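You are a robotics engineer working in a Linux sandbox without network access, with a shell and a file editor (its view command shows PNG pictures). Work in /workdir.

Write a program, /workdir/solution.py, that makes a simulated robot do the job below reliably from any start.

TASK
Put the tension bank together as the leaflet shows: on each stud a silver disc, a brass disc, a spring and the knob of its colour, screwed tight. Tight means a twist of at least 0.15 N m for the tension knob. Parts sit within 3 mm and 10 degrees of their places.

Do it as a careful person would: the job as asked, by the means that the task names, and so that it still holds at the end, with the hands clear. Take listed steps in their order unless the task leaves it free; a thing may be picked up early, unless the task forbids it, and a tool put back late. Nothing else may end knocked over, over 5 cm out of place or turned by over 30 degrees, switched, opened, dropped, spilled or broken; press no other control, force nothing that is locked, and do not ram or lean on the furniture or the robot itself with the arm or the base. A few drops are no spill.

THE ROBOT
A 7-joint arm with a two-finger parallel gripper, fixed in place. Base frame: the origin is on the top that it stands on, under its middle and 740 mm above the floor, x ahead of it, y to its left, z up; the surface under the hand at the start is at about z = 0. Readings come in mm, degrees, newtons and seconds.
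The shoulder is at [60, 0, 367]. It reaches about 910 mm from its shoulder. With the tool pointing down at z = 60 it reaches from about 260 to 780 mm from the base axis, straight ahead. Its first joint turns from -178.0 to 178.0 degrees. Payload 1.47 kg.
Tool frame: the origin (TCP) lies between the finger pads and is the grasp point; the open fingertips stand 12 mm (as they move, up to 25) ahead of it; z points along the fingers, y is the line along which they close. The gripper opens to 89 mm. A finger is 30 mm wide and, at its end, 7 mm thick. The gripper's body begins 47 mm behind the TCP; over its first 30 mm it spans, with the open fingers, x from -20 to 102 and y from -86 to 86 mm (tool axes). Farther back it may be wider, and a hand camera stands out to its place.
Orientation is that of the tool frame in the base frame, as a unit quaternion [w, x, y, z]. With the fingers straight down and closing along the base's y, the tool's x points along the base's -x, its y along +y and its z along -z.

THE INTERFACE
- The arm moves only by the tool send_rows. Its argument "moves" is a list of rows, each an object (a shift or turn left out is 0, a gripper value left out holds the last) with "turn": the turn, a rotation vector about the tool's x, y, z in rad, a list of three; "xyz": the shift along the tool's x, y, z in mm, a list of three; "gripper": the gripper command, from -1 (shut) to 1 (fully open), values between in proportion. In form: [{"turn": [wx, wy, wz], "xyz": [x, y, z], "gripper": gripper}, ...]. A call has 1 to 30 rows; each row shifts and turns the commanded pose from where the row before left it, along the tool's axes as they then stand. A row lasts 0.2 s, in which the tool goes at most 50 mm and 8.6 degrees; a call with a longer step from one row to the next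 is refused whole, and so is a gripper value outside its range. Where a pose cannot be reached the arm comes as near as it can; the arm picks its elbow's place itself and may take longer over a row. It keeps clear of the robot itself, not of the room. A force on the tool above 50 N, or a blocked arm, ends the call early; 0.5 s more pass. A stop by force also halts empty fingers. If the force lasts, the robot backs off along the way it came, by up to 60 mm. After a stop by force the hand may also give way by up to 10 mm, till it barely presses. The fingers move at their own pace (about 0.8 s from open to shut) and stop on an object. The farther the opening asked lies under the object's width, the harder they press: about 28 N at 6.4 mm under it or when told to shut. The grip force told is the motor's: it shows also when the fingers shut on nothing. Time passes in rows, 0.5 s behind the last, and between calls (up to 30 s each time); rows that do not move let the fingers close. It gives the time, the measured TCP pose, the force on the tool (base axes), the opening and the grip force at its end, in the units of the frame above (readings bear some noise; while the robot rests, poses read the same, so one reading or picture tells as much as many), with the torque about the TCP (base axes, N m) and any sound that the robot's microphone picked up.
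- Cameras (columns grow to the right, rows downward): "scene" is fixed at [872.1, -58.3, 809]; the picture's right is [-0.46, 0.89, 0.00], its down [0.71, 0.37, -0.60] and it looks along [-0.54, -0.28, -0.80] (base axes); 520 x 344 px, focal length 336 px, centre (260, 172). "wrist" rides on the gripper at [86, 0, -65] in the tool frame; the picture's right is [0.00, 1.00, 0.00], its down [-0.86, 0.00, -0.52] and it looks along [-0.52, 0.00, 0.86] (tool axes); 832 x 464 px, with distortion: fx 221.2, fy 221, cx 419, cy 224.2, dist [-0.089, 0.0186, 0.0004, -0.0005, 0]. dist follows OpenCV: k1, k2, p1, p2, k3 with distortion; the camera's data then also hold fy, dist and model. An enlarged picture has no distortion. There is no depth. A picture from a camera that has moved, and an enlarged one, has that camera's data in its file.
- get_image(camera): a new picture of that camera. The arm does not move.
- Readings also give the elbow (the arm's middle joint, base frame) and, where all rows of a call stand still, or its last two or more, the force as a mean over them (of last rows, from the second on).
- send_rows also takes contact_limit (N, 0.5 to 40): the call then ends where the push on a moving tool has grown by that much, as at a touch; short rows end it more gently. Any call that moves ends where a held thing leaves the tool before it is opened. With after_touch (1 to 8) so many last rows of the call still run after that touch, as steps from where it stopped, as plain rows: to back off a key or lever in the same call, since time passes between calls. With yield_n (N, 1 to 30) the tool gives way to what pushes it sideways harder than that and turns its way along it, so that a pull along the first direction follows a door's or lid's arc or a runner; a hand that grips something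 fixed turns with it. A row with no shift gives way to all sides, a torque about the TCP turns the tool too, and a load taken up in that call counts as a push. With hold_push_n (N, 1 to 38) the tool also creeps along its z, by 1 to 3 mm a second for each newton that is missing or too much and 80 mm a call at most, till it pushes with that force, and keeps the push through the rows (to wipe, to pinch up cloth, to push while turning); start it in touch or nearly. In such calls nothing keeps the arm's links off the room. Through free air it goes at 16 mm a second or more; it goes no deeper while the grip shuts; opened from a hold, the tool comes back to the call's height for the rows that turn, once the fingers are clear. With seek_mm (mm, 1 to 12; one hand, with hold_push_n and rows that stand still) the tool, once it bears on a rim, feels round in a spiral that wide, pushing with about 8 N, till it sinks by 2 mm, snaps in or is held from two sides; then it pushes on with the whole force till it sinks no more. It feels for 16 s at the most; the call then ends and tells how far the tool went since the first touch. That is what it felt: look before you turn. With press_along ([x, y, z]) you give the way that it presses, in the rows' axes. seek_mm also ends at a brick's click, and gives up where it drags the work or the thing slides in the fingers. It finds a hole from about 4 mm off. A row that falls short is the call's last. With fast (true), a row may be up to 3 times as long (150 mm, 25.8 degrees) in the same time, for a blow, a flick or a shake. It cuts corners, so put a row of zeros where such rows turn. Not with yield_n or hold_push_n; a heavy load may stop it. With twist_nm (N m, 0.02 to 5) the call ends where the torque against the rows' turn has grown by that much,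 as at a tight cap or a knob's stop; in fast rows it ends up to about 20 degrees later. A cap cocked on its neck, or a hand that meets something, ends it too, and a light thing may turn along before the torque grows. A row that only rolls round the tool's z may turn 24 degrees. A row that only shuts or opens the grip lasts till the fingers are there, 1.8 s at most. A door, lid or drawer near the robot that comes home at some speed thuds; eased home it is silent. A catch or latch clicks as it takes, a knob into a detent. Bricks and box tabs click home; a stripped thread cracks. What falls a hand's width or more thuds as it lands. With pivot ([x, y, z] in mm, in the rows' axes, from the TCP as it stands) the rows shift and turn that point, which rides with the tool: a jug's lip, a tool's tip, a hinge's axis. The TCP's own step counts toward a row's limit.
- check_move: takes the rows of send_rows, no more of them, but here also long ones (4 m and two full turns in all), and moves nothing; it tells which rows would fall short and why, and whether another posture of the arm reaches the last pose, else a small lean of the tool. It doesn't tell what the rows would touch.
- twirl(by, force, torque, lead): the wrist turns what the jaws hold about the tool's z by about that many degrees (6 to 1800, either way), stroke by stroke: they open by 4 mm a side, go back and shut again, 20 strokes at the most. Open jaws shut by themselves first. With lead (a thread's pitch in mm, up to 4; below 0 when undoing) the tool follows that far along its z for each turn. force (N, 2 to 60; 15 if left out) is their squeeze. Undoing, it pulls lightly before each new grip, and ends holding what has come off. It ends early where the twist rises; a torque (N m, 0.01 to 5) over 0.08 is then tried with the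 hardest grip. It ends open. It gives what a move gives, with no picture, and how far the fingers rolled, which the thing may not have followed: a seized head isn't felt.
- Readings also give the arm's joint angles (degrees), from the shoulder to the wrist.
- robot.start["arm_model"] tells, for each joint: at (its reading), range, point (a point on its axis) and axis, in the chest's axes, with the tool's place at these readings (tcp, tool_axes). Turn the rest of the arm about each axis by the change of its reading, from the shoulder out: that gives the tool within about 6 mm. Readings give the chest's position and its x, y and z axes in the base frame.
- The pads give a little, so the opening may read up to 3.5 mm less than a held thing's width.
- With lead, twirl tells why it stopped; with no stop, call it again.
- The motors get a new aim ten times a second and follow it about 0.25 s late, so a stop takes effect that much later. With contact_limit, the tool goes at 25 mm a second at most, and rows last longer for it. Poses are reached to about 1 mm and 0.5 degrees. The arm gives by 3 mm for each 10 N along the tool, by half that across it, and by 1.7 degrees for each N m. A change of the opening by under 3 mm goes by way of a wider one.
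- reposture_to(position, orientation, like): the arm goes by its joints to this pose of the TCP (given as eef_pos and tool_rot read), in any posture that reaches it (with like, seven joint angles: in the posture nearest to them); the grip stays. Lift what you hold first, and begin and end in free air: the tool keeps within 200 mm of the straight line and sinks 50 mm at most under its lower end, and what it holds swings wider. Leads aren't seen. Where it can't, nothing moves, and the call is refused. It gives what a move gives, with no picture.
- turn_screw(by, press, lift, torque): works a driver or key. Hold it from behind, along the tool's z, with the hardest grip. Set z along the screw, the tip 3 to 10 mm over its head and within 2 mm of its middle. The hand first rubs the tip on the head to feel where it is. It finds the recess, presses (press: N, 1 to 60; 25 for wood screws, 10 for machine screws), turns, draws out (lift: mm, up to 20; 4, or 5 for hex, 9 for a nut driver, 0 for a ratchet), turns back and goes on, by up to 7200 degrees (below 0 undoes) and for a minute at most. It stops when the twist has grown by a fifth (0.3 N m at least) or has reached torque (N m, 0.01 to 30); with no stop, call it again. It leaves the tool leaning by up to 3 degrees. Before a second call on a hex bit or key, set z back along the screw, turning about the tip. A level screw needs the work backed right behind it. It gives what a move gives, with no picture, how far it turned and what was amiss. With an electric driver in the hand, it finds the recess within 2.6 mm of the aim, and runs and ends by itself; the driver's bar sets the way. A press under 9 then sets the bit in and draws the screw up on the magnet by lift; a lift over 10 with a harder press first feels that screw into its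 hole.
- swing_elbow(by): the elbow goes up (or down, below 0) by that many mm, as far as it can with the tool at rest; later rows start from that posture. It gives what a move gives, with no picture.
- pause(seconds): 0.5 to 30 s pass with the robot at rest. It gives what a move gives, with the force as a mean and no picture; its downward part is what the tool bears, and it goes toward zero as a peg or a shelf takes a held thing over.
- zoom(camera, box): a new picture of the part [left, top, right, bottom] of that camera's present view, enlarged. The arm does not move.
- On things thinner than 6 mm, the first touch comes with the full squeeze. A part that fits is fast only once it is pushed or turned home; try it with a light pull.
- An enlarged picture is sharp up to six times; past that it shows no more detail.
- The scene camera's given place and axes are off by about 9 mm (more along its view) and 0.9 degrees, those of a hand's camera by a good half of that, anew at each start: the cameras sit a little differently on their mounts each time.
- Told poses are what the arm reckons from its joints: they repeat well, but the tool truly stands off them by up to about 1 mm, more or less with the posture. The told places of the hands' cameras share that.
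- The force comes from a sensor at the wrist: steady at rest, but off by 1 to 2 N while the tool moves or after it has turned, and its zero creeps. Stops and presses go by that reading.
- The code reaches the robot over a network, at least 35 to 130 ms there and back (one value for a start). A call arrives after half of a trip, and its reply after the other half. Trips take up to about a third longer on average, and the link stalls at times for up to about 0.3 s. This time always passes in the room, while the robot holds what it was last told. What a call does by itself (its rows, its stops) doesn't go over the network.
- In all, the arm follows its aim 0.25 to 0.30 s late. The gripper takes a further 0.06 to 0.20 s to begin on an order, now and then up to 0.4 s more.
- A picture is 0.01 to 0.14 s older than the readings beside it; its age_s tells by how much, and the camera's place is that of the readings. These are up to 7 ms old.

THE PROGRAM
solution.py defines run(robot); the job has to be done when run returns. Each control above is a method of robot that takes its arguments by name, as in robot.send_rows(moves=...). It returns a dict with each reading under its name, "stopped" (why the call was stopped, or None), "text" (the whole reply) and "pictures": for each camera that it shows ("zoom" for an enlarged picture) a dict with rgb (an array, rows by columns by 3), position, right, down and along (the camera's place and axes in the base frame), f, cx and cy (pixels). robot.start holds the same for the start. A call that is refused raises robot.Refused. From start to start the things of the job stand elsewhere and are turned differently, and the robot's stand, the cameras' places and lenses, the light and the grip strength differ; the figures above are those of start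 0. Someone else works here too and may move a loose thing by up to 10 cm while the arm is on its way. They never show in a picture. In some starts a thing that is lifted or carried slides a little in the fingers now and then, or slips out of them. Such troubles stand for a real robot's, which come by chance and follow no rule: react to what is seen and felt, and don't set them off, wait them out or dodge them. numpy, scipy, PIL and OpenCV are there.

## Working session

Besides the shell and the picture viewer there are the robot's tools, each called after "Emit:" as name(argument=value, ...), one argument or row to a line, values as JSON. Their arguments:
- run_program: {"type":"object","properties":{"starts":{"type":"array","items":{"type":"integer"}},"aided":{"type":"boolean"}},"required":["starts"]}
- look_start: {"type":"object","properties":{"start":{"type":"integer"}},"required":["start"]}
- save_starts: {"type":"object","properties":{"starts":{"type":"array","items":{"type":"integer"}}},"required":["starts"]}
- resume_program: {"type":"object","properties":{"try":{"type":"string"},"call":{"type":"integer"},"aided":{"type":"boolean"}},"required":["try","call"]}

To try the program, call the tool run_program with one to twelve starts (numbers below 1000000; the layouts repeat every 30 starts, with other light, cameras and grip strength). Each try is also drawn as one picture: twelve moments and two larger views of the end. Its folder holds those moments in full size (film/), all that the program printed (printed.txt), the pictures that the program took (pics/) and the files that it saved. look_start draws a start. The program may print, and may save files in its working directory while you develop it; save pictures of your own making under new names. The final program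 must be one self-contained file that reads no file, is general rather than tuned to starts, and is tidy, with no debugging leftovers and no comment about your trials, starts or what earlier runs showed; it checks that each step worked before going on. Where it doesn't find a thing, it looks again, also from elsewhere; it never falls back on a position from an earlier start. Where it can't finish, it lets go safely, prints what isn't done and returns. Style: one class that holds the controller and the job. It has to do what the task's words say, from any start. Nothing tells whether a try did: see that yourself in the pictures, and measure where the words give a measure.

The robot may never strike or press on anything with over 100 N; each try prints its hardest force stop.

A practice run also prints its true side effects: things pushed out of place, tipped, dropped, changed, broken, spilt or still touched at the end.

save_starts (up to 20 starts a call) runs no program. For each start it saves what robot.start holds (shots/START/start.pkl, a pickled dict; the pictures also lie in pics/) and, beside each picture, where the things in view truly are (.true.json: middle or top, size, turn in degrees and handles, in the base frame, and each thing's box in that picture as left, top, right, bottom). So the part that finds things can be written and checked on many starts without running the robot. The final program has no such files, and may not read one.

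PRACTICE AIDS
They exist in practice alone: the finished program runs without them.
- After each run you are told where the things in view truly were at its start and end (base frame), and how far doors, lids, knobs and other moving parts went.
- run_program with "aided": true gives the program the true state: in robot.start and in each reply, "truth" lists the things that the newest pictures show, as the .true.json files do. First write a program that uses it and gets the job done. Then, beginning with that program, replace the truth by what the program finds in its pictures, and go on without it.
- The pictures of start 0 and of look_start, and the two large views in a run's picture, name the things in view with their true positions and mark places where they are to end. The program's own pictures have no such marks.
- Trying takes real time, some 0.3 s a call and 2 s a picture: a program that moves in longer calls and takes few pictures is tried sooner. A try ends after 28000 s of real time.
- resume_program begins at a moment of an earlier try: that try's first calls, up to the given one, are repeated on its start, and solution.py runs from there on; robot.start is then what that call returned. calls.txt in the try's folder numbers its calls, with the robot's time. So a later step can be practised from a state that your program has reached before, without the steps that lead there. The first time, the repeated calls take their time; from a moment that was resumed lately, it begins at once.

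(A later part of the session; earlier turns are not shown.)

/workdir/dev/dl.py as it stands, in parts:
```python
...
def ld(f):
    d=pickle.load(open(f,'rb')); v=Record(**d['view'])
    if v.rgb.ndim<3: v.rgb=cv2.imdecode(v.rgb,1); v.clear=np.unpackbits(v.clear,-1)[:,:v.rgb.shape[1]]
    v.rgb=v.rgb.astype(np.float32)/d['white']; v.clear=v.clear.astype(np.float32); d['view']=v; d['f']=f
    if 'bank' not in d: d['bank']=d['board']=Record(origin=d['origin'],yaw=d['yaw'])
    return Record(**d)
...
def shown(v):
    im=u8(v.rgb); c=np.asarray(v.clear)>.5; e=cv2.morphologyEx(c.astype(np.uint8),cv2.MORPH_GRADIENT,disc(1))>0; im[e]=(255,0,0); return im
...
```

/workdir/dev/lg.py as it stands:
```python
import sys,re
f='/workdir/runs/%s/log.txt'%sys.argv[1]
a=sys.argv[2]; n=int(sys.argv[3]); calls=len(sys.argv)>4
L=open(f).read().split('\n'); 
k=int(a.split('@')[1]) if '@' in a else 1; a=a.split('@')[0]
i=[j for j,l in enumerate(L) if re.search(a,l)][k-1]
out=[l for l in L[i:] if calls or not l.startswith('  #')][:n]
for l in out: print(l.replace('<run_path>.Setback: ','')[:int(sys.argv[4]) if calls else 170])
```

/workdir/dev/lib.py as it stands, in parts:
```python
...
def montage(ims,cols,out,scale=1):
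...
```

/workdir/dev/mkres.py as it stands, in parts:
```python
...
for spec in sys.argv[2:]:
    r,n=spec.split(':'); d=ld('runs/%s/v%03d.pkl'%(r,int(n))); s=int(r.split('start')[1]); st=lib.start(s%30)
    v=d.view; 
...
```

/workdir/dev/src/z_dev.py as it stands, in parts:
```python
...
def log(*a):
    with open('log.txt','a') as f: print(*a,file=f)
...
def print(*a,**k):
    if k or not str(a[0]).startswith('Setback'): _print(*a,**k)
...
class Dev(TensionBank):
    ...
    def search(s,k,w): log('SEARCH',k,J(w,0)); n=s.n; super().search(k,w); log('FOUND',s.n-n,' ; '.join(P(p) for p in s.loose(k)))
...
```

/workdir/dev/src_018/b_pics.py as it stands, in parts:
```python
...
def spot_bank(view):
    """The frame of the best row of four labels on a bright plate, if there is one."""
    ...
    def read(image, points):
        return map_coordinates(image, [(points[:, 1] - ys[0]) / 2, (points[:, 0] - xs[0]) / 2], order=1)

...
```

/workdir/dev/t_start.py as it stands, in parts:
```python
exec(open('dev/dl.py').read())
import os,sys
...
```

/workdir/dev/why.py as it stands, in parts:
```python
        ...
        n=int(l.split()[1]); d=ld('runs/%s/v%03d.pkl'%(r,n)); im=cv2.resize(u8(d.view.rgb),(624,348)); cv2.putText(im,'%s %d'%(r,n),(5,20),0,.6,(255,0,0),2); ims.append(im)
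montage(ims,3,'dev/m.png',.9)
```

```bash
cd /workdir; python3 dev/lg.py 020_start71 'MOUNT spring 3' 60 250 | cut -c1-250
```

```text
MOUNT spring 3
  #456 reposture_to t656 r1.6 [135.0 410.2 119.9] q [79 12 0 145 -1 18 0] w32.0 F [0.0 -0.1 -1.1] 
  #458 send_rows t658 r0.9 [135.8 412.1 101.1] q [78 16 1 144 -0 15 -1] w32.0 F [0.2 0.2 -1.0] 
 pic 86 examine [135 411 101 80 5]
A spring [138.5 477.7 8.0] ax[0.00 0.00 1.00] s0.55 TRUE cone spring d[-0.5 0.3 0.0] tilt 0
  #460 send_rows t660 r1.8 [135.8 411.9 101.2] q [78 16 1 144 0 16 -1] w40.0 F [0.2 0.1 -0.9] 
  #461 send_rows t662 r0.8 [135.5 412.0 120.3] q [78 12 2 144 0 19 -1] w40.0 F [0.4 0.2 -0.9] 
  #462 reposture_to t663 r0.7 [138.6 480.2 120.1] q [76 20 4 138 -0 7 -6] w40.0 F [-0.1 0.1 -0.6] 
  #464 send_rows t664 r0.9 [138.6 479.8 67.7] q [77 29 3 136 -1 -0 -5] w40.0 F [0.4 -0.1 -0.6] 
GRASP spring [138.5 477.7 8.0] ax[0.00 0.00 1.00] s0.55 [138.7 480.1 29.3 85.7 15.0] 40 True TRUE cone spring d[-0.5 0.3 0.0] tilt 0
 pic 87 pick [139 480 67 86 15]
GRASP spring [138.7 477.6 8.0] ax[0.00 0.00 1.00] s0.55 [138.8 480.0 29.3 85.7 15.0] 40 False TRUE cone spring d[-0.7 0.4 0.0] tilt 0
  #467 send_rows t667 r0.7 [138.7 480.2 53.3] q [77 32 3 136 -1 -2 -5] w40.0 F [0.1 0.0 -0.5] 
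  #468 send_rows t671 r2.5 [139.0 480.6 27.1] q [77 37 3 134 -1 -5 -5] w40.0 F [0.0 -0.2 0.5] stopped in row 16: the force on the tool changed by as much as was asked
  #469 send_rows t672 r1.2 [139.1 480.9 27.9] q [77 36 3 134 -1 -5 -5] w20.0 F [0.5 0.1 2.4] 
  #470 send_rows t673 r1.2 [138.9 480.1 34.8] q [77 35 3 134 -1 -4 -5] w20.0 F [0.1 -0.1 -0.5] 
  #471 send_rows t675 r1.8 [138.8 479.8 119.8] q [75 20 5 138 -1 8 -5] w19.2 F [-0.1 -0.1 -0.1] 
  #472 reposture_to t676 r1.5 [343.2 407.7 166.4] q [56 13 -0 136 5 16 -10] w19.2 F [-0.2 -0.3 0.2] 
  #473 reposture_to t678 r2.2 [544.3 336.3 132.4] q [34 31 0 114 -0 20 -0] w19.2 F [-0.4 -0.2 0.7] 
 pic 88 thread_on [544 336 132 35 15]
HOLD spring [-8.3 -0.0 18.4] ax[0.26 0.00 -0.97] s0.00 -> spring [-9.2 0.3 21.7] ax[0.29 0.00 -0.96] s0.00 [0.60 0.51 0.46 0.31 0.34 0.61 0.52 0.48 0.25 0.37 0.60 0.50 0.50 0.32 0.36] TRUE cone spring d[0.3 0.9 1.9] tilt 1
SHIFT False [] [0.00 0.00 0.00] total [0.3 -0.3 -0.0] 0.00
  #476 reposture_to t682 r3.2 [515.7 279.5 147.5] q [32 32 -1 102 0 56 -1] w19.2 F [-0.2 0.3 0.0] 
 pic 89 refind_bank [516 280 148 32 -10]
  #478 reposture_to t685 r2.8 [415.0 547.0 228.0] q [56 42 1 73 -0 65 -47] w19.2 F [0.4 0.3 -1.4] 
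 pic 90 refind_bank [415 547 228 105 -0]
 pic 91 refind_bank [415 547 228 105 -0]
SHIFT False [] [0.00 0.00 0.00] total [-129.0 305.6 0.0] -16.55
  #481 reposture_to t689 r3.9 [366.2 567.7 227.2] q [61 40 1 77 -0 63 47] w19.2 F [-0.5 0.3 0.3] 
 pic 92 refind_bank [366 568 227 15 0]
 pic 93 refind_bank [366 568 227 15 0]
SHIFT False [] [0.00 0.00 0.00] total [-129.0 305.6 0.0] -16.55
SETBACK cannot see where the bank is
SETDOWN spring [-9.2 0.3 21.7] ax[0.29 0.00 -0.96] s0.00
  #484 reposture_to t691 r2.3 [356.6 427.2 120.0] q [55 23 0 132 -1 7 1] w19.2 F [-0.4 -0.2 0.4] 
  #486 send_rows t693 r1.6 [356.3 427.7 65.3] q [55 33 0 130 -2 0 1] w0.4 F [-0.1 0.2 0.2] 
  #487 send_rows t694 r0.7 [356.1 427.3 64.6] q [55 33 0 130 -2 0 1] w0.0 F [-0.3 -0.2 -0.1] stopped in row 2: the held thing left the tool
MOUNT spring 3
SETBACK NoneType: None
  #488 send_rows t695 r1.0 [355.6 426.9 119.7] q [54 23 1 132 -2 8 1] w0.0 F [-0.2 -0.4 0.0] 
  #489 send_rows t696 r1.0 [355.7 426.9 119.6] q [54 24 1 132 -2 8 1] w50.0 F [-0.1 -0.1 0.1] 
SEARCH spring [356 427 65]
  #490 reposture_to t698 r1.2 [319.4 365.1 178.0] q [52 5 2 142 0 22 -1] w50.0 F [-0.1 0.0 -0.3] 
 pic 94 scan [319 365 178 55 10]
FOUND 1 spring [492.2 321.9 16.0] ax[-0.00 -0.00 1.00] s0.47 ; spring [420.2 322.4 16.0] ax[0.00 0.00 1.00] s0.56 ; spring [354.3 425.5 15.9] ax[-0.00 0.00 -1.00] s0.48 ; spring [347.4 325.9 17.7] ax[0.25 -0.32 -0.91] s0.59
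  #492 reposture_to t714 r8.4 [374.0 274.0 119.4] q [40 12 1 144 0 18 -1] w50.0 F [-0.7 0.5 0.2] 
  #494 send_rows t715 r0.7 [373.3 274.1 108.5] q [40 14 1 145 -0 16 -1] w50.0 F [-0.2 0.2 0.0] 
 pic 95 examine [374 274 107 42 5]
  #496 send_rows t716 r1.2 [373.7 274.2 120.6] q [40 12 1 145 -0 18 -1] w50.0 F [-0.1 0.1 0.0] 
  #497 reposture_to t718 r1.3 [429.4 302.5 127.1] q [49 27 -3 116 -20 50 -42] w50.0 F [0.9 1.1 -2.6] 
 pic 96 examine [429 302 127 102 -20]
  #499 reposture_to t721 r2.2 [398.0 324.3 127.2] q [32 26 6 118 18 49 42] w50.0 F [0.2 0.7 -0.3] 
 pic 97 examine [398 324 127 -18 -20]
  #501 reposture_to t725 r2.3 [331.7 236.6 120.3] q [40 18 0 172 -1 -45 -1] w50.0 F [-0.1 -0.5 0.5] 
  #503 send_rows t726 r0.8 [332.6 236.5 107.3] q [40 22 0 171 -1 -48 -1] w50.0 F [-0.5 -0.9 0.4] 
 pic 98 examine [332 237 108 42 35]
  #505 send_rows t732 r3.3 [332.0 236.6 119.9] q [40 18 1 172 -1 -44 -1] w50.0 F [-0.2 -0.5 0.4] 
  #506 reposture_to t734 r1.6 [370.7 270.9 178.9] q [39 -1 2 149 -0 21 -0] w50.0 F [-0.2 0.0 0.1] 
 pic 99 scan [371 271 179 42 10]
SETBACK a spring is not where it was
```

```bash
cd /workdir; python3 dev/lg.py 020_start89 'CHAOS drop' 75 260 | cut -c1-260
```

```text
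CHAOS drop silver
  #70 send_rows t113 r2.5 [258.2 383.2 120.1] q [62 27 1 116 -1 58 0] w60.0 F [-0.2 0.0 0.0] 
  #71 send_rows t115 r1.1 [258.2 383.2 120.0] q [62 27 1 116 -1 58 0] w0.0 F [-0.1 0.2 -0.2] 
SETBACK chaos
  #72 send_rows t116 r1.1 [258.2 383.2 120.0] q [62 27 1 116 -1 58 0] w49.6 F [0.0 0.1 0.0] 
SEARCH silver [258 383 120]
  #73 reposture_to t118 r1.4 [223.8 320.6 186.8] q [61 -11 2 159 0 22 0] w49.6 F [-0.2 0.2 -0.1] 
 pic 22 scan [224 321 187 63 10]
FOUND 1 silver [135.0 353.6 18.5] ax[-0.00 -0.00 1.00] s0.69 ; silver [200.0 353.7 18.5] ax[0.00 0.00 1.00] s0.65 ; silver [654.0 356.4 22.4] ax[-0.06 -0.11 -0.99] s0.86 ; silver [239.8 353.0 16.3] ax[-0.01 0.18 0.98] s0.88
MOUNT silver 1
  #75 reposture_to t122 r2.0 [207.6 295.5 119.4] q [60 0 3 162 -1 13 2] w49.6 F [-0.4 0.0 -0.1] 
  #77 send_rows t123 r0.7 [208.7 295.1 116.9] q [60 1 3 162 1 12 -1] w49.6 F [-0.2 0.1 -0.3] 
 pic 23 examine [208 295 116 63 5]
A silver [239.2 352.7 10.5] ax[0.00 0.00 1.00] s0.88 TRUE lower tension disc d[0.8 0.3 0.5] tilt 180
  #79 send_rows t128 r2.8 [208.3 294.4 120.0] q [60 -0 3 162 1 13 -1] w49.6 F [-0.1 0.0 -0.2] 
  #80 reposture_to t130 r1.8 [235.6 352.4 120.2] q [59 13 2 139 14 34 41] w49.6 F [-0.2 0.1 -0.3] 
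  #82 send_rows t132 r0.9 [235.7 352.0 74.0] q [59 21 2 138 15 27 39] w49.6 F [-0.4 0.4 0.2] 
GRASP silver [239.2 352.7 10.5] ax[-0.00 -0.00 -1.00] s0.88 [235.5 352.2 36.1 8.1 -10.0] 50 True TRUE lower tension disc d[0.8 0.3 0.5] tilt 180
 pic 24 pick [235 352 74 8 -10]
  #84 send_rows t134 r1.6 [235.7 351.9 120.0] q [59 13 2 139 14 34 41] w49.6 F [-0.2 0.1 -0.2] 
  #85 reposture_to t136 r1.0 [236.1 353.3 120.1] q [60 11 3 144 10 27 65] w49.6 F [-0.3 0.2 0.0] 
  #87 send_rows t137 r0.8 [236.7 352.6 73.0] q [59 20 4 143 11 19 63] w49.6 F [0.1 0.4 -0.1] 
GRASP silver [239.0 352.6 10.5] ax[-0.00 -0.00 -1.00] s0.88 [236.2 353.2 35.4 -11.9 -5.0] 50 True TRUE lower tension disc d[1.0 0.4 0.5] tilt 180
 pic 25 pick [236 353 73 -12 -5]
  #89 send_rows t140 r1.6 [236.0 353.6 120.0] q [59 11 3 143 10 27 65] w49.6 F [0.0 -0.1 -0.3] 
  #90 reposture_to t141 r1.1 [235.5 351.8 119.9] q [58 13 2 139 13 34 42] w49.6 F [-0.1 -0.3 -0.1] 
  #92 send_rows t142 r1.0 [235.4 352.5 74.7] q [58 21 3 139 15 27 40] w49.6 F [-0.1 0.1 0.5] 
GRASP silver [239.1 352.5 10.5] ax[-0.00 -0.00 -1.00] s0.88 [235.4 352.0 36.1 8.1 -10.0] 50 True TRUE lower tension disc d[0.9 0.5 0.5] tilt 180
 pic 26 pick [235 352 74 8 -10]
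  #94 send_rows t145 r1.5 [235.1 351.5 120.2] q [57 13 3 139 13 34 41] w49.6 F [0.1 0.7 -0.4] 
  #95 reposture_to t146 r1.8 [236.1 353.2 120.0] q [62 11 0 143 10 28 65] w49.6 F [-0.2 -0.1 0.0] 
  #97 send_rows t148 r1.0 [236.3 352.6 73.5] q [58 20 4 143 12 19 63] w49.6 F [0.0 0.1 0.0] 
GRASP silver [239.1 352.4 10.5] ax[-0.00 -0.00 -1.00] s0.88 [236.3 353.0 35.4 -11.9 -5.0] 50 True TRUE lower tension disc d[0.9 0.6 0.5] tilt 180
 pic 27 pick [236 353 73 -12 -5]
  #99 send_rows t150 r1.6 [236.3 352.9 120.7] q [59 11 3 144 10 27 65] w49.6 F [-0.2 -0.1 0.1] 
  #100 reposture_to t152 r1.0 [237.7 352.2 120.3] q [58 13 2 139 13 34 41] w49.6 F [0.0 0.0 0.3] 
  #102 send_rows t153 r1.2 [237.6 352.4 73.2] q [58 21 3 138 15 28 39] w49.6 F [-0.4 0.3 0.4] 
GRASP silver [238.7 352.3 10.5] ax[-0.00 -0.00 -1.00] s0.88 [237.9 352.2 35.6 8.1 -10.0] 50 True TRUE lower tension disc d[1.3 0.7 0.5] tilt 180
  #103 send_rows t154 r1.8 [238.0 352.7 59.8] q [57 24 4 138 15 26 39] w49.6 F [-0.3 0.1 0.1] 
  #104 send_rows t158 r5.1 [237.8 351.9 33.0] q [57 29 4 137 16 22 38] w49.6 F [0.1 -1.1 1.3] stopped in row 16: the force on the tool changed by as much as was asked
  #105 send_rows t160 r8.9 [238.1 353.4 35.0] q [57 28 4 137 16 22 38] w30.8 F [0.0 -0.2 4.7] 
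  #106 send_rows t161 r3.7 [237.7 352.4 41.0] q [57 27 4 137 16 23 38] w30.8 F [0.2 -0.2 -0.2] 
SETDOWN silver [4.7 0.0 24.0] ax[0.17 -0.00 0.98] s0.00
  #107 send_rows t163 r2.3 [237.5 352.4 120.3] q [57 13 3 139 13 35 41] w30.8 F [-0.4 0.0 -0.3] 
  #108 reposture_to t166 r3.7 [350.9 278.7 160.2] q [43 1 -4 153 -71 9 91] w30.8 F [-0.1 0.1 -0.1] 
REFUSED reposture_to it found no way there; nothing moved
REFUSED reposture_to it found no way there; nothing moved
REFUSED reposture_to it found no way there; nothing moved
REFUSED reposture_to it found no way there; nothing moved
REFUSED reposture_to it found no way there; nothing moved
REFUSED reposture_to it found no way there; nothing moved
REFUSED reposture_to it found no way there; nothing moved
REFUSED reposture_to it found no way there; nothing moved
REFUSED reposture_to it found no way there; nothing moved
REFUSED reposture_to it found no way there; nothing moved
REFUSED reposture_to it found no way there; nothing moved
REFUSED reposture_to it found no way there; nothing moved
REFUSED reposture_to it found no way there; nothing moved
REFUSED reposture_to it found no way there; nothing moved
REFUSED reposture_to it found no way there; nothing moved
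REFUSED reposture_to it found no way there; nothing moved
REFUSED reposture_to it found no way there; nothing moved
REFUSED reposture_to it found no way there; nothing moved
REFUSED reposture_to it found no way there; nothing moved
REFUSED reposture_to it found no way there; nothing moved
REFUSED reposture_to it found no way there; nothing moved
REFUSED reposture_to it found no way there; nothing moved
REFUSED reposture_to it found no way there; nothing moved
REFUSED reposture_to it found no way there; nothing moved
REFUSED reposture_to it found no way there; nothing moved
REFUSED reposture_to it found no way there; nothing moved
REFUSED reposture_to it found no way there; nothing moved
SETBACK found no free place for a silver disc
SETDOWN silver [4.7 0.0 24.0] ax[0.17 -0.00 0.98] s0.00
REFUSED reposture_to it found no way there; nothing moved
```

```bash
cd /workdir; export OMP_NUM_THREADS=1 OPENBLAS_NUM_THREADS=1; sed -n 106,114p runs/020_start89/calls.txt; grep -v REFUSED runs/020_start89/log.txt | tail -8 | cut -c1-250; python3 - <<'E'
exec(open('dev/dl.py').read())
ims=[]
for r,ns in (('020_start71',[88,89]),('020_start89',[27])):
    for n in ns:
        d=ld('runs/%s/v%03d.pkl'%(r,n)); im=cv2.resize(shown(d.view),(832,464)); cv2.putText(im,'%s %d %s'%(r,n,d.tag),(5,20),0,.6,(255,0,0),2); ims.append(im)
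        print(spot_bank(d.view),d.bank)
from PIL import Image
fs=sorted(glob.glob('runs/020_start89/film/*')); print(fs[-3:])
ims.append(cv2.resize(np.array(Image.open(fs[-1]).convert('RGB')),(832,464)))
montage(ims,2,'dev/m.png',1)
E
```

```text
106 161.4 s send_rows
107 162.8 s send_rows
108 165.5 s reposture_to
SETBACK NoneType: None
SETDOWN silver [4.7 0.0 24.0] ax[0.17 -0.00 0.98] s0.00
SETBACK <run_path>.Setback: found no free place for a silver disc
SETDOWN silver [4.7 0.0 24.0] ax[0.17 -0.00 0.98] s0.00
MOUNT silver 1
SETBACK NoneType: None
SETDOWN silver [4.7 0.0 24.0] ax[0.17 -0.00 0.98] s0.00
SETBACK <run_path>.Setback: found no free place for a silver disc
None namespace(origin=array([445.41, 334.71,  -0.  ]), yaw=np.float64(-0.08575176461256052))
namespace(origin=array([316.16, 640.66,   0.  ]), yaw=np.float64(-16.638805670426283)) namespace(origin=array([445.41, 334.71,  -0.  ]), yaw=np.float64(-0.08575176461256052))
None namespace(origin=array([394.45, 334.12,   0.  ]), yaw=np.float64(0.08535066376032678))
['runs/020_start89/film/09_220s.png', 'runs/020_start89/film/10_271s.png', 'runs/020_start89/film/11_309s.png']
```

View /workdir/dev/m.png

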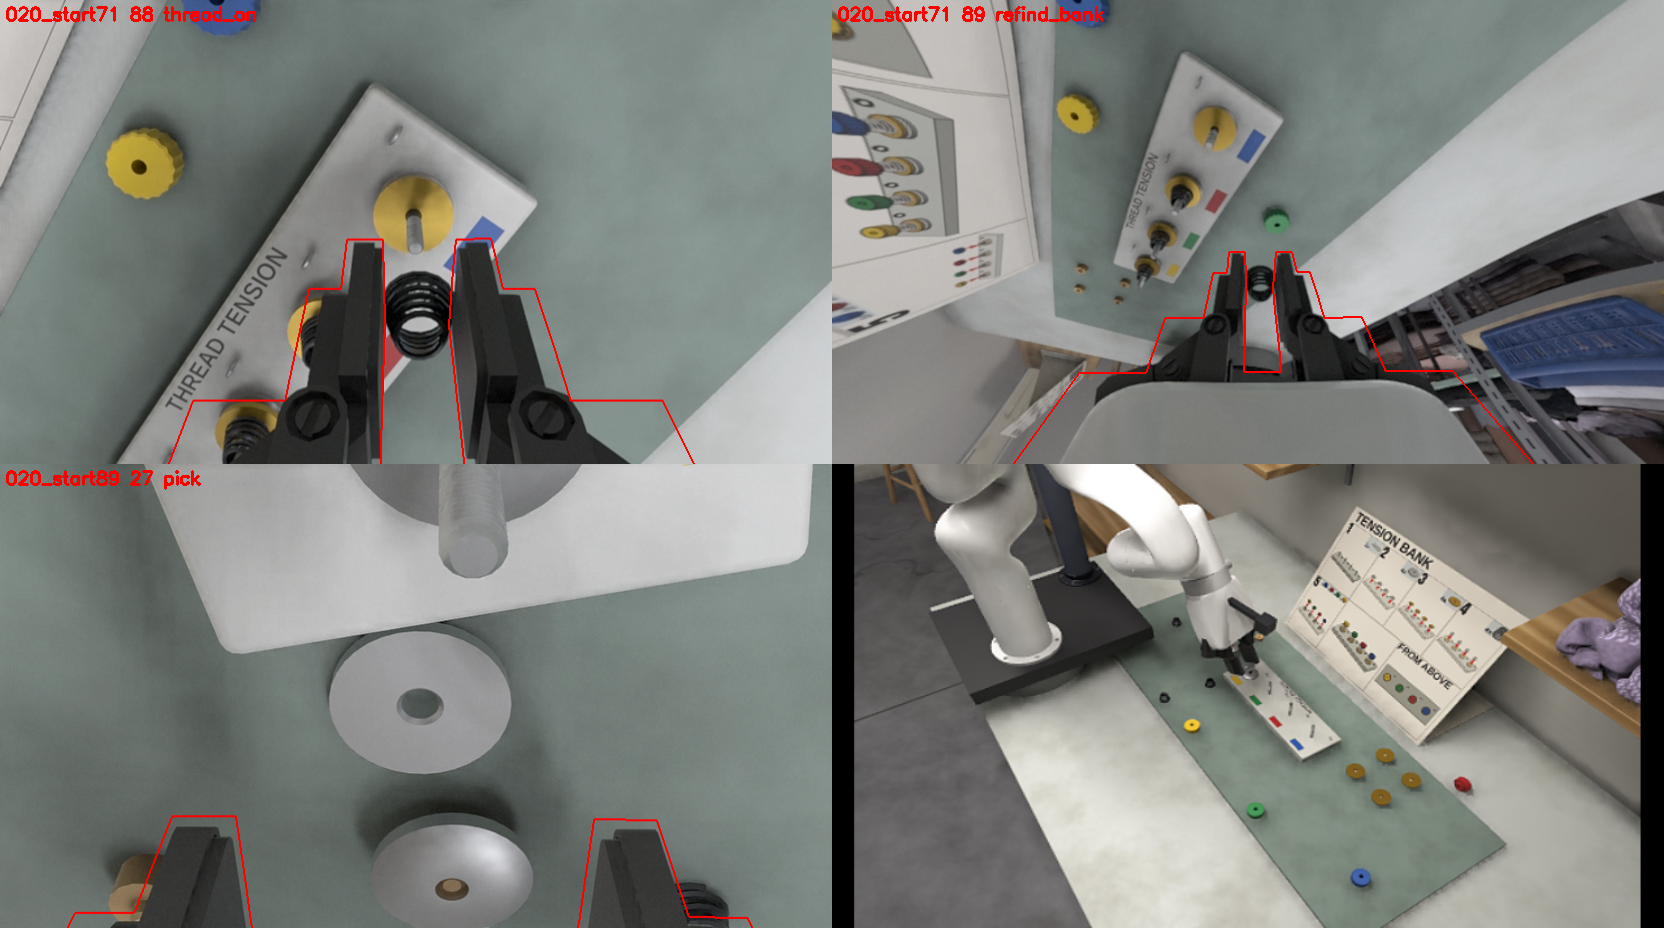

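```bash
cd /workdir; grep -v '^  #\|^ pic\|^SEARCH' runs/020_start68/log.txt | awk '/CHAOS drop/{f=1} f' | head -40 | cut -c1-190; python3 dev/lg.py 020_start68 'SETDOWN@12' 12 200
```

```text
CHAOS drop brass
SETBACK <run_path>.Setback: chaos
FOUND 1 yellow [667.9 284.7 16.0] ax[-0.00 0.00 1.00] s0.76 ; brass [640.7 354.2 18.4] ax[-0.00 0.00 1.00] s0.62 ; brass [704.7 419.8 22.5] ax[0.09 -0.00 1.00] s0.55 ; brass [415.6 367.8 30.
MOUNT brass 1
A brass [415.1 367.4 30.5] ax[-0.00 -0.00 -1.00] s0.57 TRUE upper tension disc d[-0.1 0.6 0.5] tilt 180
GRASP brass [415.1 367.4 30.5] ax[-0.00 -0.00 -1.00] s0.57 [409.4 379.1 53.1 116.0 0.0] 50 True TRUE upper tension disc d[-0.1 0.6 0.5] tilt 180
GRASP brass [415.6 366.8 30.5] ax[-0.00 -0.00 -1.00] s0.57 [413.4 371.3 53.1 116.0 0.0] 50 False TRUE upper tension disc d[-0.6 1.2 0.5] tilt 180
SETDOWN brass [-5.1 -0.0 21.8] ax[0.00 0.00 1.00] s0.00
FOUND 1 yellow [667.9 284.7 16.0] ax[-0.00 0.00 1.00] s0.76 ; brass [640.7 354.2 18.4] ax[-0.00 0.00 1.00] s0.62 ; brass [704.7 419.8 22.5] ax[0.09 -0.00 1.00] s0.55 ; brass [667.6 190.0 10.
MOUNT brass 1
A brass [667.2 189.6 10.5] ax[-0.00 -0.00 -1.00] s0.76 TRUE upper tension disc d[0.8 0.4 0.5] tilt 180
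GRASP brass [667.2 189.6 10.5] ax[-0.00 -0.00 -1.00] s0.76 [667.2 189.6 33.1 17.3 0.0] 50 True TRUE upper tension disc d[0.8 0.4 0.5] tilt 180
GRASP brass [667.7 189.9 10.5] ax[-0.00 -0.00 -1.00] s0.76 [667.7 189.9 33.1 17.3 0.0] 50 False TRUE upper tension disc d[0.3 0.1 0.5] tilt 180
SETDOWN brass [-0.8 0.0 21.9] ax[-0.00 -0.00 1.00] s0.00
FOUND 1 yellow [667.9 284.7 16.0] ax[-0.00 0.00 1.00] s0.76 ; brass [640.7 354.2 18.4] ax[-0.00 0.00 1.00] s0.62 ; brass [704.7 419.8 22.5] ax[0.09 -0.00 1.00] s0.55 ; brass [667.5 189.1 10.
MOUNT brass 1
A brass [666.9 188.4 10.5] ax[-0.00 -0.00 -1.00] s0.76 TRUE upper tension disc d[1.1 0.6 0.5] tilt 180
GRASP brass [666.9 188.4 10.5] ax[-0.00 -0.00 -1.00] s0.76 [666.9 188.4 33.1 17.2 0.0] 50 True TRUE upper tension disc d[1.1 0.6 0.5] tilt 180
GRASP brass [667.5 188.7 10.5] ax[-0.00 -0.00 -1.00] s0.76 [667.5 188.7 33.1 17.2 0.0] 50 False TRUE upper tension disc d[0.5 0.3 0.5] tilt 180
SETDOWN brass [-0.8 0.0 21.9] ax[-0.00 -0.00 1.00] s0.00
FOUND 1 yellow [667.9 284.7 16.0] ax[-0.00 0.00 1.00] s0.76 ; brass [640.7 354.2 18.4] ax[-0.00 0.00 1.00] s0.62 ; brass [704.7 419.8 22.5] ax[0.09 -0.00 1.00] s0.55 ; brass [667.3 188.3 10.
MOUNT brass 1
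A brass [667.5 188.4 10.5] ax[-0.00 -0.00 -1.00] s0.75 TRUE upper tension disc d[0.5 0.6 0.5] tilt 180
GRASP brass [667.5 188.4 10.5] ax[-0.00 -0.00 -1.00] s0.75 [667.5 188.4 33.1 17.2 0.0] 50 True TRUE upper tension disc d[0.5 0.6 0.5] tilt 180
GRASP brass [667.6 188.4 10.5] ax[-0.00 -0.00 -1.00] s0.75 [667.6 188.4 33.1 17.2 0.0] 50 False TRUE upper tension disc d[0.4 0.6 0.5] tilt 180
SETDOWN brass [-1.5 0.0 22.1] ax[-0.01 0.00 1.00] s0.00
FOUND 1 yellow [667.9 284.7 16.0] ax[-0.00 0.00 1.00] s0.76 ; brass [640.7 354.2 18.4] ax[-0.00 0.00 1.00] s0.62 ; brass [704.7 419.8 22.5] ax[0.09 -0.00 1.00] s0.55 ; brass [666.9 187.5 10.
MOUNT brass 1
A brass [667.0 187.1 10.5] ax[-0.00 -0.00 -1.00] s0.77 TRUE upper tension disc d[1.0 0.9 0.5] tilt 180
GRASP brass [667.0 187.1 10.5] ax[-0.00 -0.00 -1.00] s0.77 [667.0 187.1 33.1 17.1 0.0] 50 True TRUE upper tension disc d[1.0 0.9 0.5] tilt 180
GRASP brass [667.1 187.2 10.5] ax[-0.00 -0.00 -1.00] s0.77 [667.1 187.2 33.1 17.1 0.0] 50 False TRUE upper tension disc d[0.9 0.8 0.5] tilt 180
SETDOWN brass [-1.1 -0.0 21.9] ax[-0.01 -0.00 1.00] s0.00
FOUND 1 yellow [667.9 284.7 16.0] ax[-0.00 0.00 1.00] s0.76 ; brass [640.7 354.2 18.4] ax[-0.00 0.00 1.00] s0.62 ; brass [704.7 419.8 22.5] ax[0.09 -0.00 1.00] s0.55 ; brass [667.1 187.9 10.
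MOUNT brass 1
A brass [667.0 187.9 10.5] ax[-0.00 -0.00 -1.00] s0.75 TRUE upper tension disc d[1.0 1.1 0.5] tilt 180
GRASP brass [667.0 187.9 10.5] ax[-0.00 -0.00 -1.00] s0.75 [667.0 187.9 33.1 17.2 0.0] 50 True TRUE upper tension disc d[1.0 1.1 0.5] tilt 180
GRASP brass [667.1 187.8 10.5] ax[-0.00 -0.00 -1.00] s0.75 [667.1 187.8 33.1 17.2 0.0] 50 False TRUE upper tension disc d[0.9 1.2 0.5] tilt 180
SETDOWN brass [-1.0 -0.0 21.9] ax[0.00 -0.00 1.00] s0.00
FOUND 1 yellow [667.9 284.7 16.0] ax[-0.00 0.00 1.00] s0.76 ; brass [640.7 354.2 18.4] ax[-0.00 0.00 1.00] s0.62 ; brass [704.7 419.8 22.5] ax[0.09 -0.00 1.00] s0.55 ; brass [667.9 188.2 10.
MOUNT brass 1
SETDOWN brass [-0.9 -0.0 22.0] ax[-0.00 -0.00 1.00] s0.00
  #520 send_rows t772 r2.1 [637.5 249.4 120.2] q [23 45 1 86 -1 48 0] w30.8 F [0.1 0.0 -0.5] 
  #521 reposture_to t775 r3.5 [607.5 237.0 119.9] q [24 54 -0 127 0 -66 0] w30.8 F [0.2 0.0 -0.4] 
  #523 send_rows t776 r1.6 [606.6 237.5 60.1] q [24 65 0 119 0 -69 0] w30.8 F [0.0 0.0 -0.4] 
  #524 send_rows t779 r3.4 [607.4 237.2 34.7] q [24 70 0 115 0 -70 0] w30.8 F [0.0 0.0 -0.1] 
  #525 send_rows t780 r1.5 [607.4 237.2 34.7] q [24 70 0 115 0 -70 0] w45.2 F [-0.2 0.0 0.1] 
  #526 send_rows t782 r1.0 [606.6 237.5 85.0] q [23 60 0 123 0 -68 -0] w45.2 F [0.1 0.1 -0.2] 
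SEARCH brass [625 245 25]
  #527 send_rows t783 r0.9 [606.9 237.4 119.9] q [23 54 0 127 0 -66 -0] w45.2 F [0.0 0.1 0.0] 
  #528 reposture_to t786 r1.4 [564.3 216.0 177.7] q [23 21 0 120 -0 30 -0] w45.2 F [0.0 0.0 0.0] 
 pic 84 scan [564 216 178 23 10]
FOUND 1 yellow [667.9 284.7 16.0] ax[-0.00 0.00 1.00] s0.76 ; brass [704.7 419.8 22.5] ax[0.09 -0.00 1.00] s0.55 ; brass [667.5 188.5 10.5] ax[-0.00 -0.00 -1.00] s0.75 ; brass [637.4 250.4 10.4] ax[-0
```

```bash
cd /workdir; for r in 68 73 110; do echo $r; grep -A3 '^SETDOWN\|^A brass' runs/020_start$r/log.txt | grep -v '^--' >/dev/null; python3 - $r <<'E'
import sys,re
L=open('/workdir/runs/020_start%s/log.txt'%sys.argv[1]).read().split('\n'); n=0
for i,l in enumerate(L):
    if l.startswith('SETDOWN brass'):
        g=[x for x in L[:i] if x.startswith('GRASP')][-1]
        j=next((k for k in range(i,len(L)) if L[k].startswith(('SEARCH','SETBACK'))),i)
        calls=[x for x in L[i:j] if x.startswith('  #')]
        q=re.search(r'\[(.*?)\] q \[(.*?)\]',calls[-2]) if len(calls)>1 else None
        n+=1
        if n<16: print(re.search(r'ax\[.*?\]',g)[0],re.findall(r'\[.*?\]',g)[2],g.split('tilt')[-1],'|',l[14:-6],'|',q and (q[1],q[2]), 'stop' if any('force on' in c for c in calls) else '')
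E
done
```

```text
68
ax[-0.00 -0.00 -1.00] [413.4 371.3 53.1 116.0 0.0]  180 | [-5.1 -0.0 21.8] ax[0.00 0.00 1.00] | ('638.6 179.7 37.2', '17 70 0 114 0 -68 -0') 
ax[-0.00 -0.00 -1.00] [667.7 189.9 33.1 17.3 0.0]  180 | [-0.8 0.0 21.9] ax[-0.00 -0.00 1.00] | ('637.0 179.1 35.0', '17 70 0 114 -0 -69 -0') 
ax[-0.00 -0.00 -1.00] [667.5 188.7 33.1 17.2 0.0]  180 | [-0.8 0.0 21.9] ax[-0.00 -0.00 1.00] | ('637.0 179.1 35.0', '17 70 -0 114 0 -69 0') 
ax[-0.00 -0.00 -1.00] [667.6 188.4 33.1 17.2 0.0]  180 | [-1.5 0.0 22.1] ax[-0.01 0.00 1.00] | ('636.4 178.7 34.6', '18 71 -0 113 1 -70 0') 
ax[-0.00 -0.00 -1.00] [667.1 187.2 33.1 17.1 0.0]  180 | [-1.1 -0.0 21.9] ax[-0.01 -0.00 1.00] | ('636.5 178.6 34.9', '17 70 -0 114 0 -69 0') 
ax[-0.00 -0.00 -1.00] [667.1 187.8 33.1 17.2 0.0]  180 | [-1.0 -0.0 21.9] ax[0.00 -0.00 1.00] | ('637.1 179.2 35.2', '18 70 -0 114 0 -69 0') 
ax[-0.00 -0.00 -1.00] [667.9 188.0 33.1 17.2 0.0]  180 | [-1.3 0.0 21.7] ax[-0.00 -0.00 1.00] | ('637.7 179.1 35.3', '18 70 -0 113 -0 -69 1') 
ax[-0.00 -0.00 -1.00] [668.1 188.1 33.1 17.2 0.0]  180 | [-0.8 0.0 21.9] ax[-0.00 -0.00 1.00] | ('637.1 179.3 35.0', '17 70 0 113 -0 -69 -0') 
ax[-0.00 -0.00 -1.00] [691.6 255.3 33.1 -38.1 0.0]  180 | [-1.0 0.0 21.7] ax[-0.00 -0.00 1.00] | ('607.8 237.5 34.7', '23 70 0 115 0 -70 -1') 
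ax[-0.00 -0.00 -1.00] [637.3 249.2 33.1 23.4 0.0]  180 | [-0.3 0.0 21.9] ax[-0.00 -0.00 1.00] | ('607.9 237.8 35.0', '24 70 -0 115 0 -70 0') 
ax[-0.00 -0.00 -1.00] [637.6 250.0 33.1 23.4 0.0]  180 | [-0.7 -0.0 21.9] ax[-0.00 -0.00 1.00] | ('607.6 237.0 34.8', '23 70 0 115 -1 -70 -0') 
ax[-0.00 -0.00 -1.00] [637.5 249.2 33.1 23.3 0.0]  180 | [-0.9 -0.0 22.0] ax[-0.00 -0.00 1.00] | ('607.4 237.2 34.7', '24 70 0 115 0 -70 0') 
ax[-0.00 -0.00 -1.00] [637.2 250.1 33.1 23.4 0.0]  180 | [-0.6 -0.0 21.9] ax[-0.00 -0.00 1.00] | ('606.9 237.2 35.3', '24 70 0 115 0 -70 0') 
ax[-0.00 -0.00 -1.00] [636.8 249.6 33.1 23.4 0.0]  180 | [-1.3 0.0 22.0] ax[-0.00 -0.00 1.00] | ('607.5 237.0 35.0', '23 70 1 115 -1 -70 -0') 
ax[-0.00 -0.00 -1.00] [636.7 249.8 33.1 23.4 0.0]  180 | [-1.5 -0.0 21.8] ax[-0.00 -0.00 1.00] | ('579.4 238.4 37.5', '25 61 -1 125 -0 -61 1') 
73
ax[-0.00 -0.00 -1.00] [446.0 306.3 53.1 3.4 0.0]  180 | [-0.5 0.0 22.7] ax[-0.00 0.00 1.00] | ('606.3 180.4 60.0', '18 65 0 123 -0 -73 0') 
ax[-0.00 -0.00 -1.00] [642.4 193.4 33.1 18.4 0.0]  180 | [-1.2 -0.0 22.5] ax[0.00 0.00 1.00] | ('666.2 181.0 34.9', '17 71 -0 108 1 -64 0') 
ax[-0.00 -0.00 -1.00] [697.0 189.4 33.1 16.6 0.0]  180 | [-1.0 -0.0 22.4] ax[-0.00 -0.00 1.00] | ('665.4 180.6 35.0', '16 71 1 108 -0 -65 -1') 
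ax[-0.00 -0.00 -1.00] [696.4 189.7 33.1 16.6 0.0]  180 | [-0.8 0.0 22.3] ax[-0.00 0.00 1.00] | ('665.8 180.0 119.8', '17 56 -1 120 -0 -61 1') 
ax[-0.00 -0.00 -1.00] [703.8 192.1 33.1 16.6 0.0]  180 | [-1.5 -0.0 22.6] ax[-0.01 -0.00 1.00] | ('547.0 236.9 35.3', '25 70 1 124 -0 -79 -1') 
ax[-0.00 -0.00 -1.00] [575.8 251.5 33.1 56.0 0.0]  180 | [-0.8 -0.0 22.5] ax[-0.00 0.00 1.00] | ('546.7 237.6 35.2', '25 69 1 124 -0 -79 -1') 
ax[-0.00 -0.00 -1.00] [575.5 251.5 33.1 56.0 0.0]  180 | [-1.1 -0.0 22.5] ax[-0.00 0.00 1.00] | ('547.5 237.3 34.3', '25 70 1 124 -0 -79 -1') 
ax[-0.00 -0.00 -1.00] [576.4 251.6 33.1 56.0 0.0]  180 | [-0.7 0.0 22.4] ax[-0.00 -0.00 1.00] | ('547.4 238.2 34.2', '25 70 1 124 -0 -79 -1') 
ax[-0.00 -0.00 -1.00] [576.7 252.6 33.1 56.0 0.0]  180 | [-0.3 0.0 22.3] ax[-0.00 -0.00 1.00] | ('547.1 237.5 35.3', '25 69 1 124 -0 -79 -1') 
ax[-0.00 -0.00 -1.00] [576.2 252.1 33.1 56.0 0.0]  180 | [-1.3 -0.0 22.6] ax[-0.00 -0.00 1.00] | ('547.2 237.6 34.7', '25 70 1 124 -0 -79 -2') 
ax[-0.00 -0.00 -1.00] [576.1 251.7 33.1 56.0 0.0]  180 | [-1.2 -0.0 22.5] ax[-0.00 -0.00 1.00] | ('546.4 238.0 35.1', '25 69 1 125 -1 -79 -1') 
ax[-0.00 -0.00 -1.00] [575.4 252.2 33.1 56.1 0.0]  180 | [-0.7 0.0 22.5] ax[-0.00 -0.00 1.00] | ('575.1 252.4 120.0', '24 36 2 103 -1 41 -29') 
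ax[-0.00 -0.00 -1.00] [582.5 246.2 33.1 25.2 0.0]  180 | [-1.6 0.0 22.4] ax[-0.00 0.00 1.00] | ('547.1 237.6 35.1', '26 70 0 124 0 -79 -0') 
ax[-0.00 -0.00 -1.00] [575.8 251.6 33.1 56.0 0.0]  180 | [-0.8 0.0 22.7] ax[-0.00 0.00 1.00] | ('547.4 237.2 35.4', '25 69 1 124 -0 -79 -1') 
ax[-0.00 -0.00 -1.00] [576.5 251.3 33.1 55.9 0.0]  180 | [-1.0 -0.0 22.4] ax[-0.00 -0.00 1.00] | ('547.4 237.8 34.3', '25 70 1 124 -0 -79 -1') 
110
ax[-0.00 -0.00 -1.00] [510.9 411.7 33.1 72.4 0.0]  180 | [-0.3 -0.0 22.3] ax[-0.01 -0.00 1.00] | ('516.6 206.8 35.2', '24 70 1 130 0 -86 -1') 
ax[-0.00 -0.00 -1.00] [546.9 219.8 33.1 24.3 0.0]  180 | [-1.2 0.0 22.5] ax[-0.01 0.00 1.00] | ('516.8 206.2 35.1', '23 70 1 130 -0 -86 -2') 
ax[-0.00 -0.00 -1.00] [546.1 218.8 33.1 24.2 0.0]  180 | [-0.7 -0.0 22.2] ax[-0.00 -0.00 1.00] | ('518.0 207.2 35.3', '24 70 0 130 -0 -85 -0') 
ax[-0.00 -0.00 -1.00] [547.2 220.4 33.1 24.3 0.0]  180 | [-1.2 -0.0 22.4] ax[-0.00 -0.00 1.00] | ('517.0 206.5 34.8', '24 70 0 130 -0 -86 -0') 
ax[-0.00 -0.00 -1.00] [546.7 219.6 33.1 24.3 0.0]  180 | [-0.6 -0.0 22.3] ax[0.00 0.00 1.00] | ('517.9 207.3 34.6', '24 70 0 130 -0 -86 -1') 
ax[-0.00 -0.00 -1.00] [547.2 220.1 33.1 24.3 0.0]  180 | [-1.1 0.0 22.4] ax[-0.00 -0.00 1.00] | ('517.9 207.7 34.9', '24 70 0 130 0 -86 -0') 
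ax[-0.00 -0.00 -1.00] [547.6 220.7 33.1 24.4 0.0]  180 | [-0.8 -0.0 22.4] ax[0.00 0.00 1.00] | ('517.7 206.9 34.9', '24 70 1 130 -0 -86 -0') 
ax[-0.00 -0.00 -1.00] [547.5 220.0 33.1 24.3 0.0]  180 | [-0.9 -0.0 22.4] ax[-0.00 -0.00 1.00] | ('517.3 206.8 119.7', '24 52 1 144 0 -81 -1') 
```

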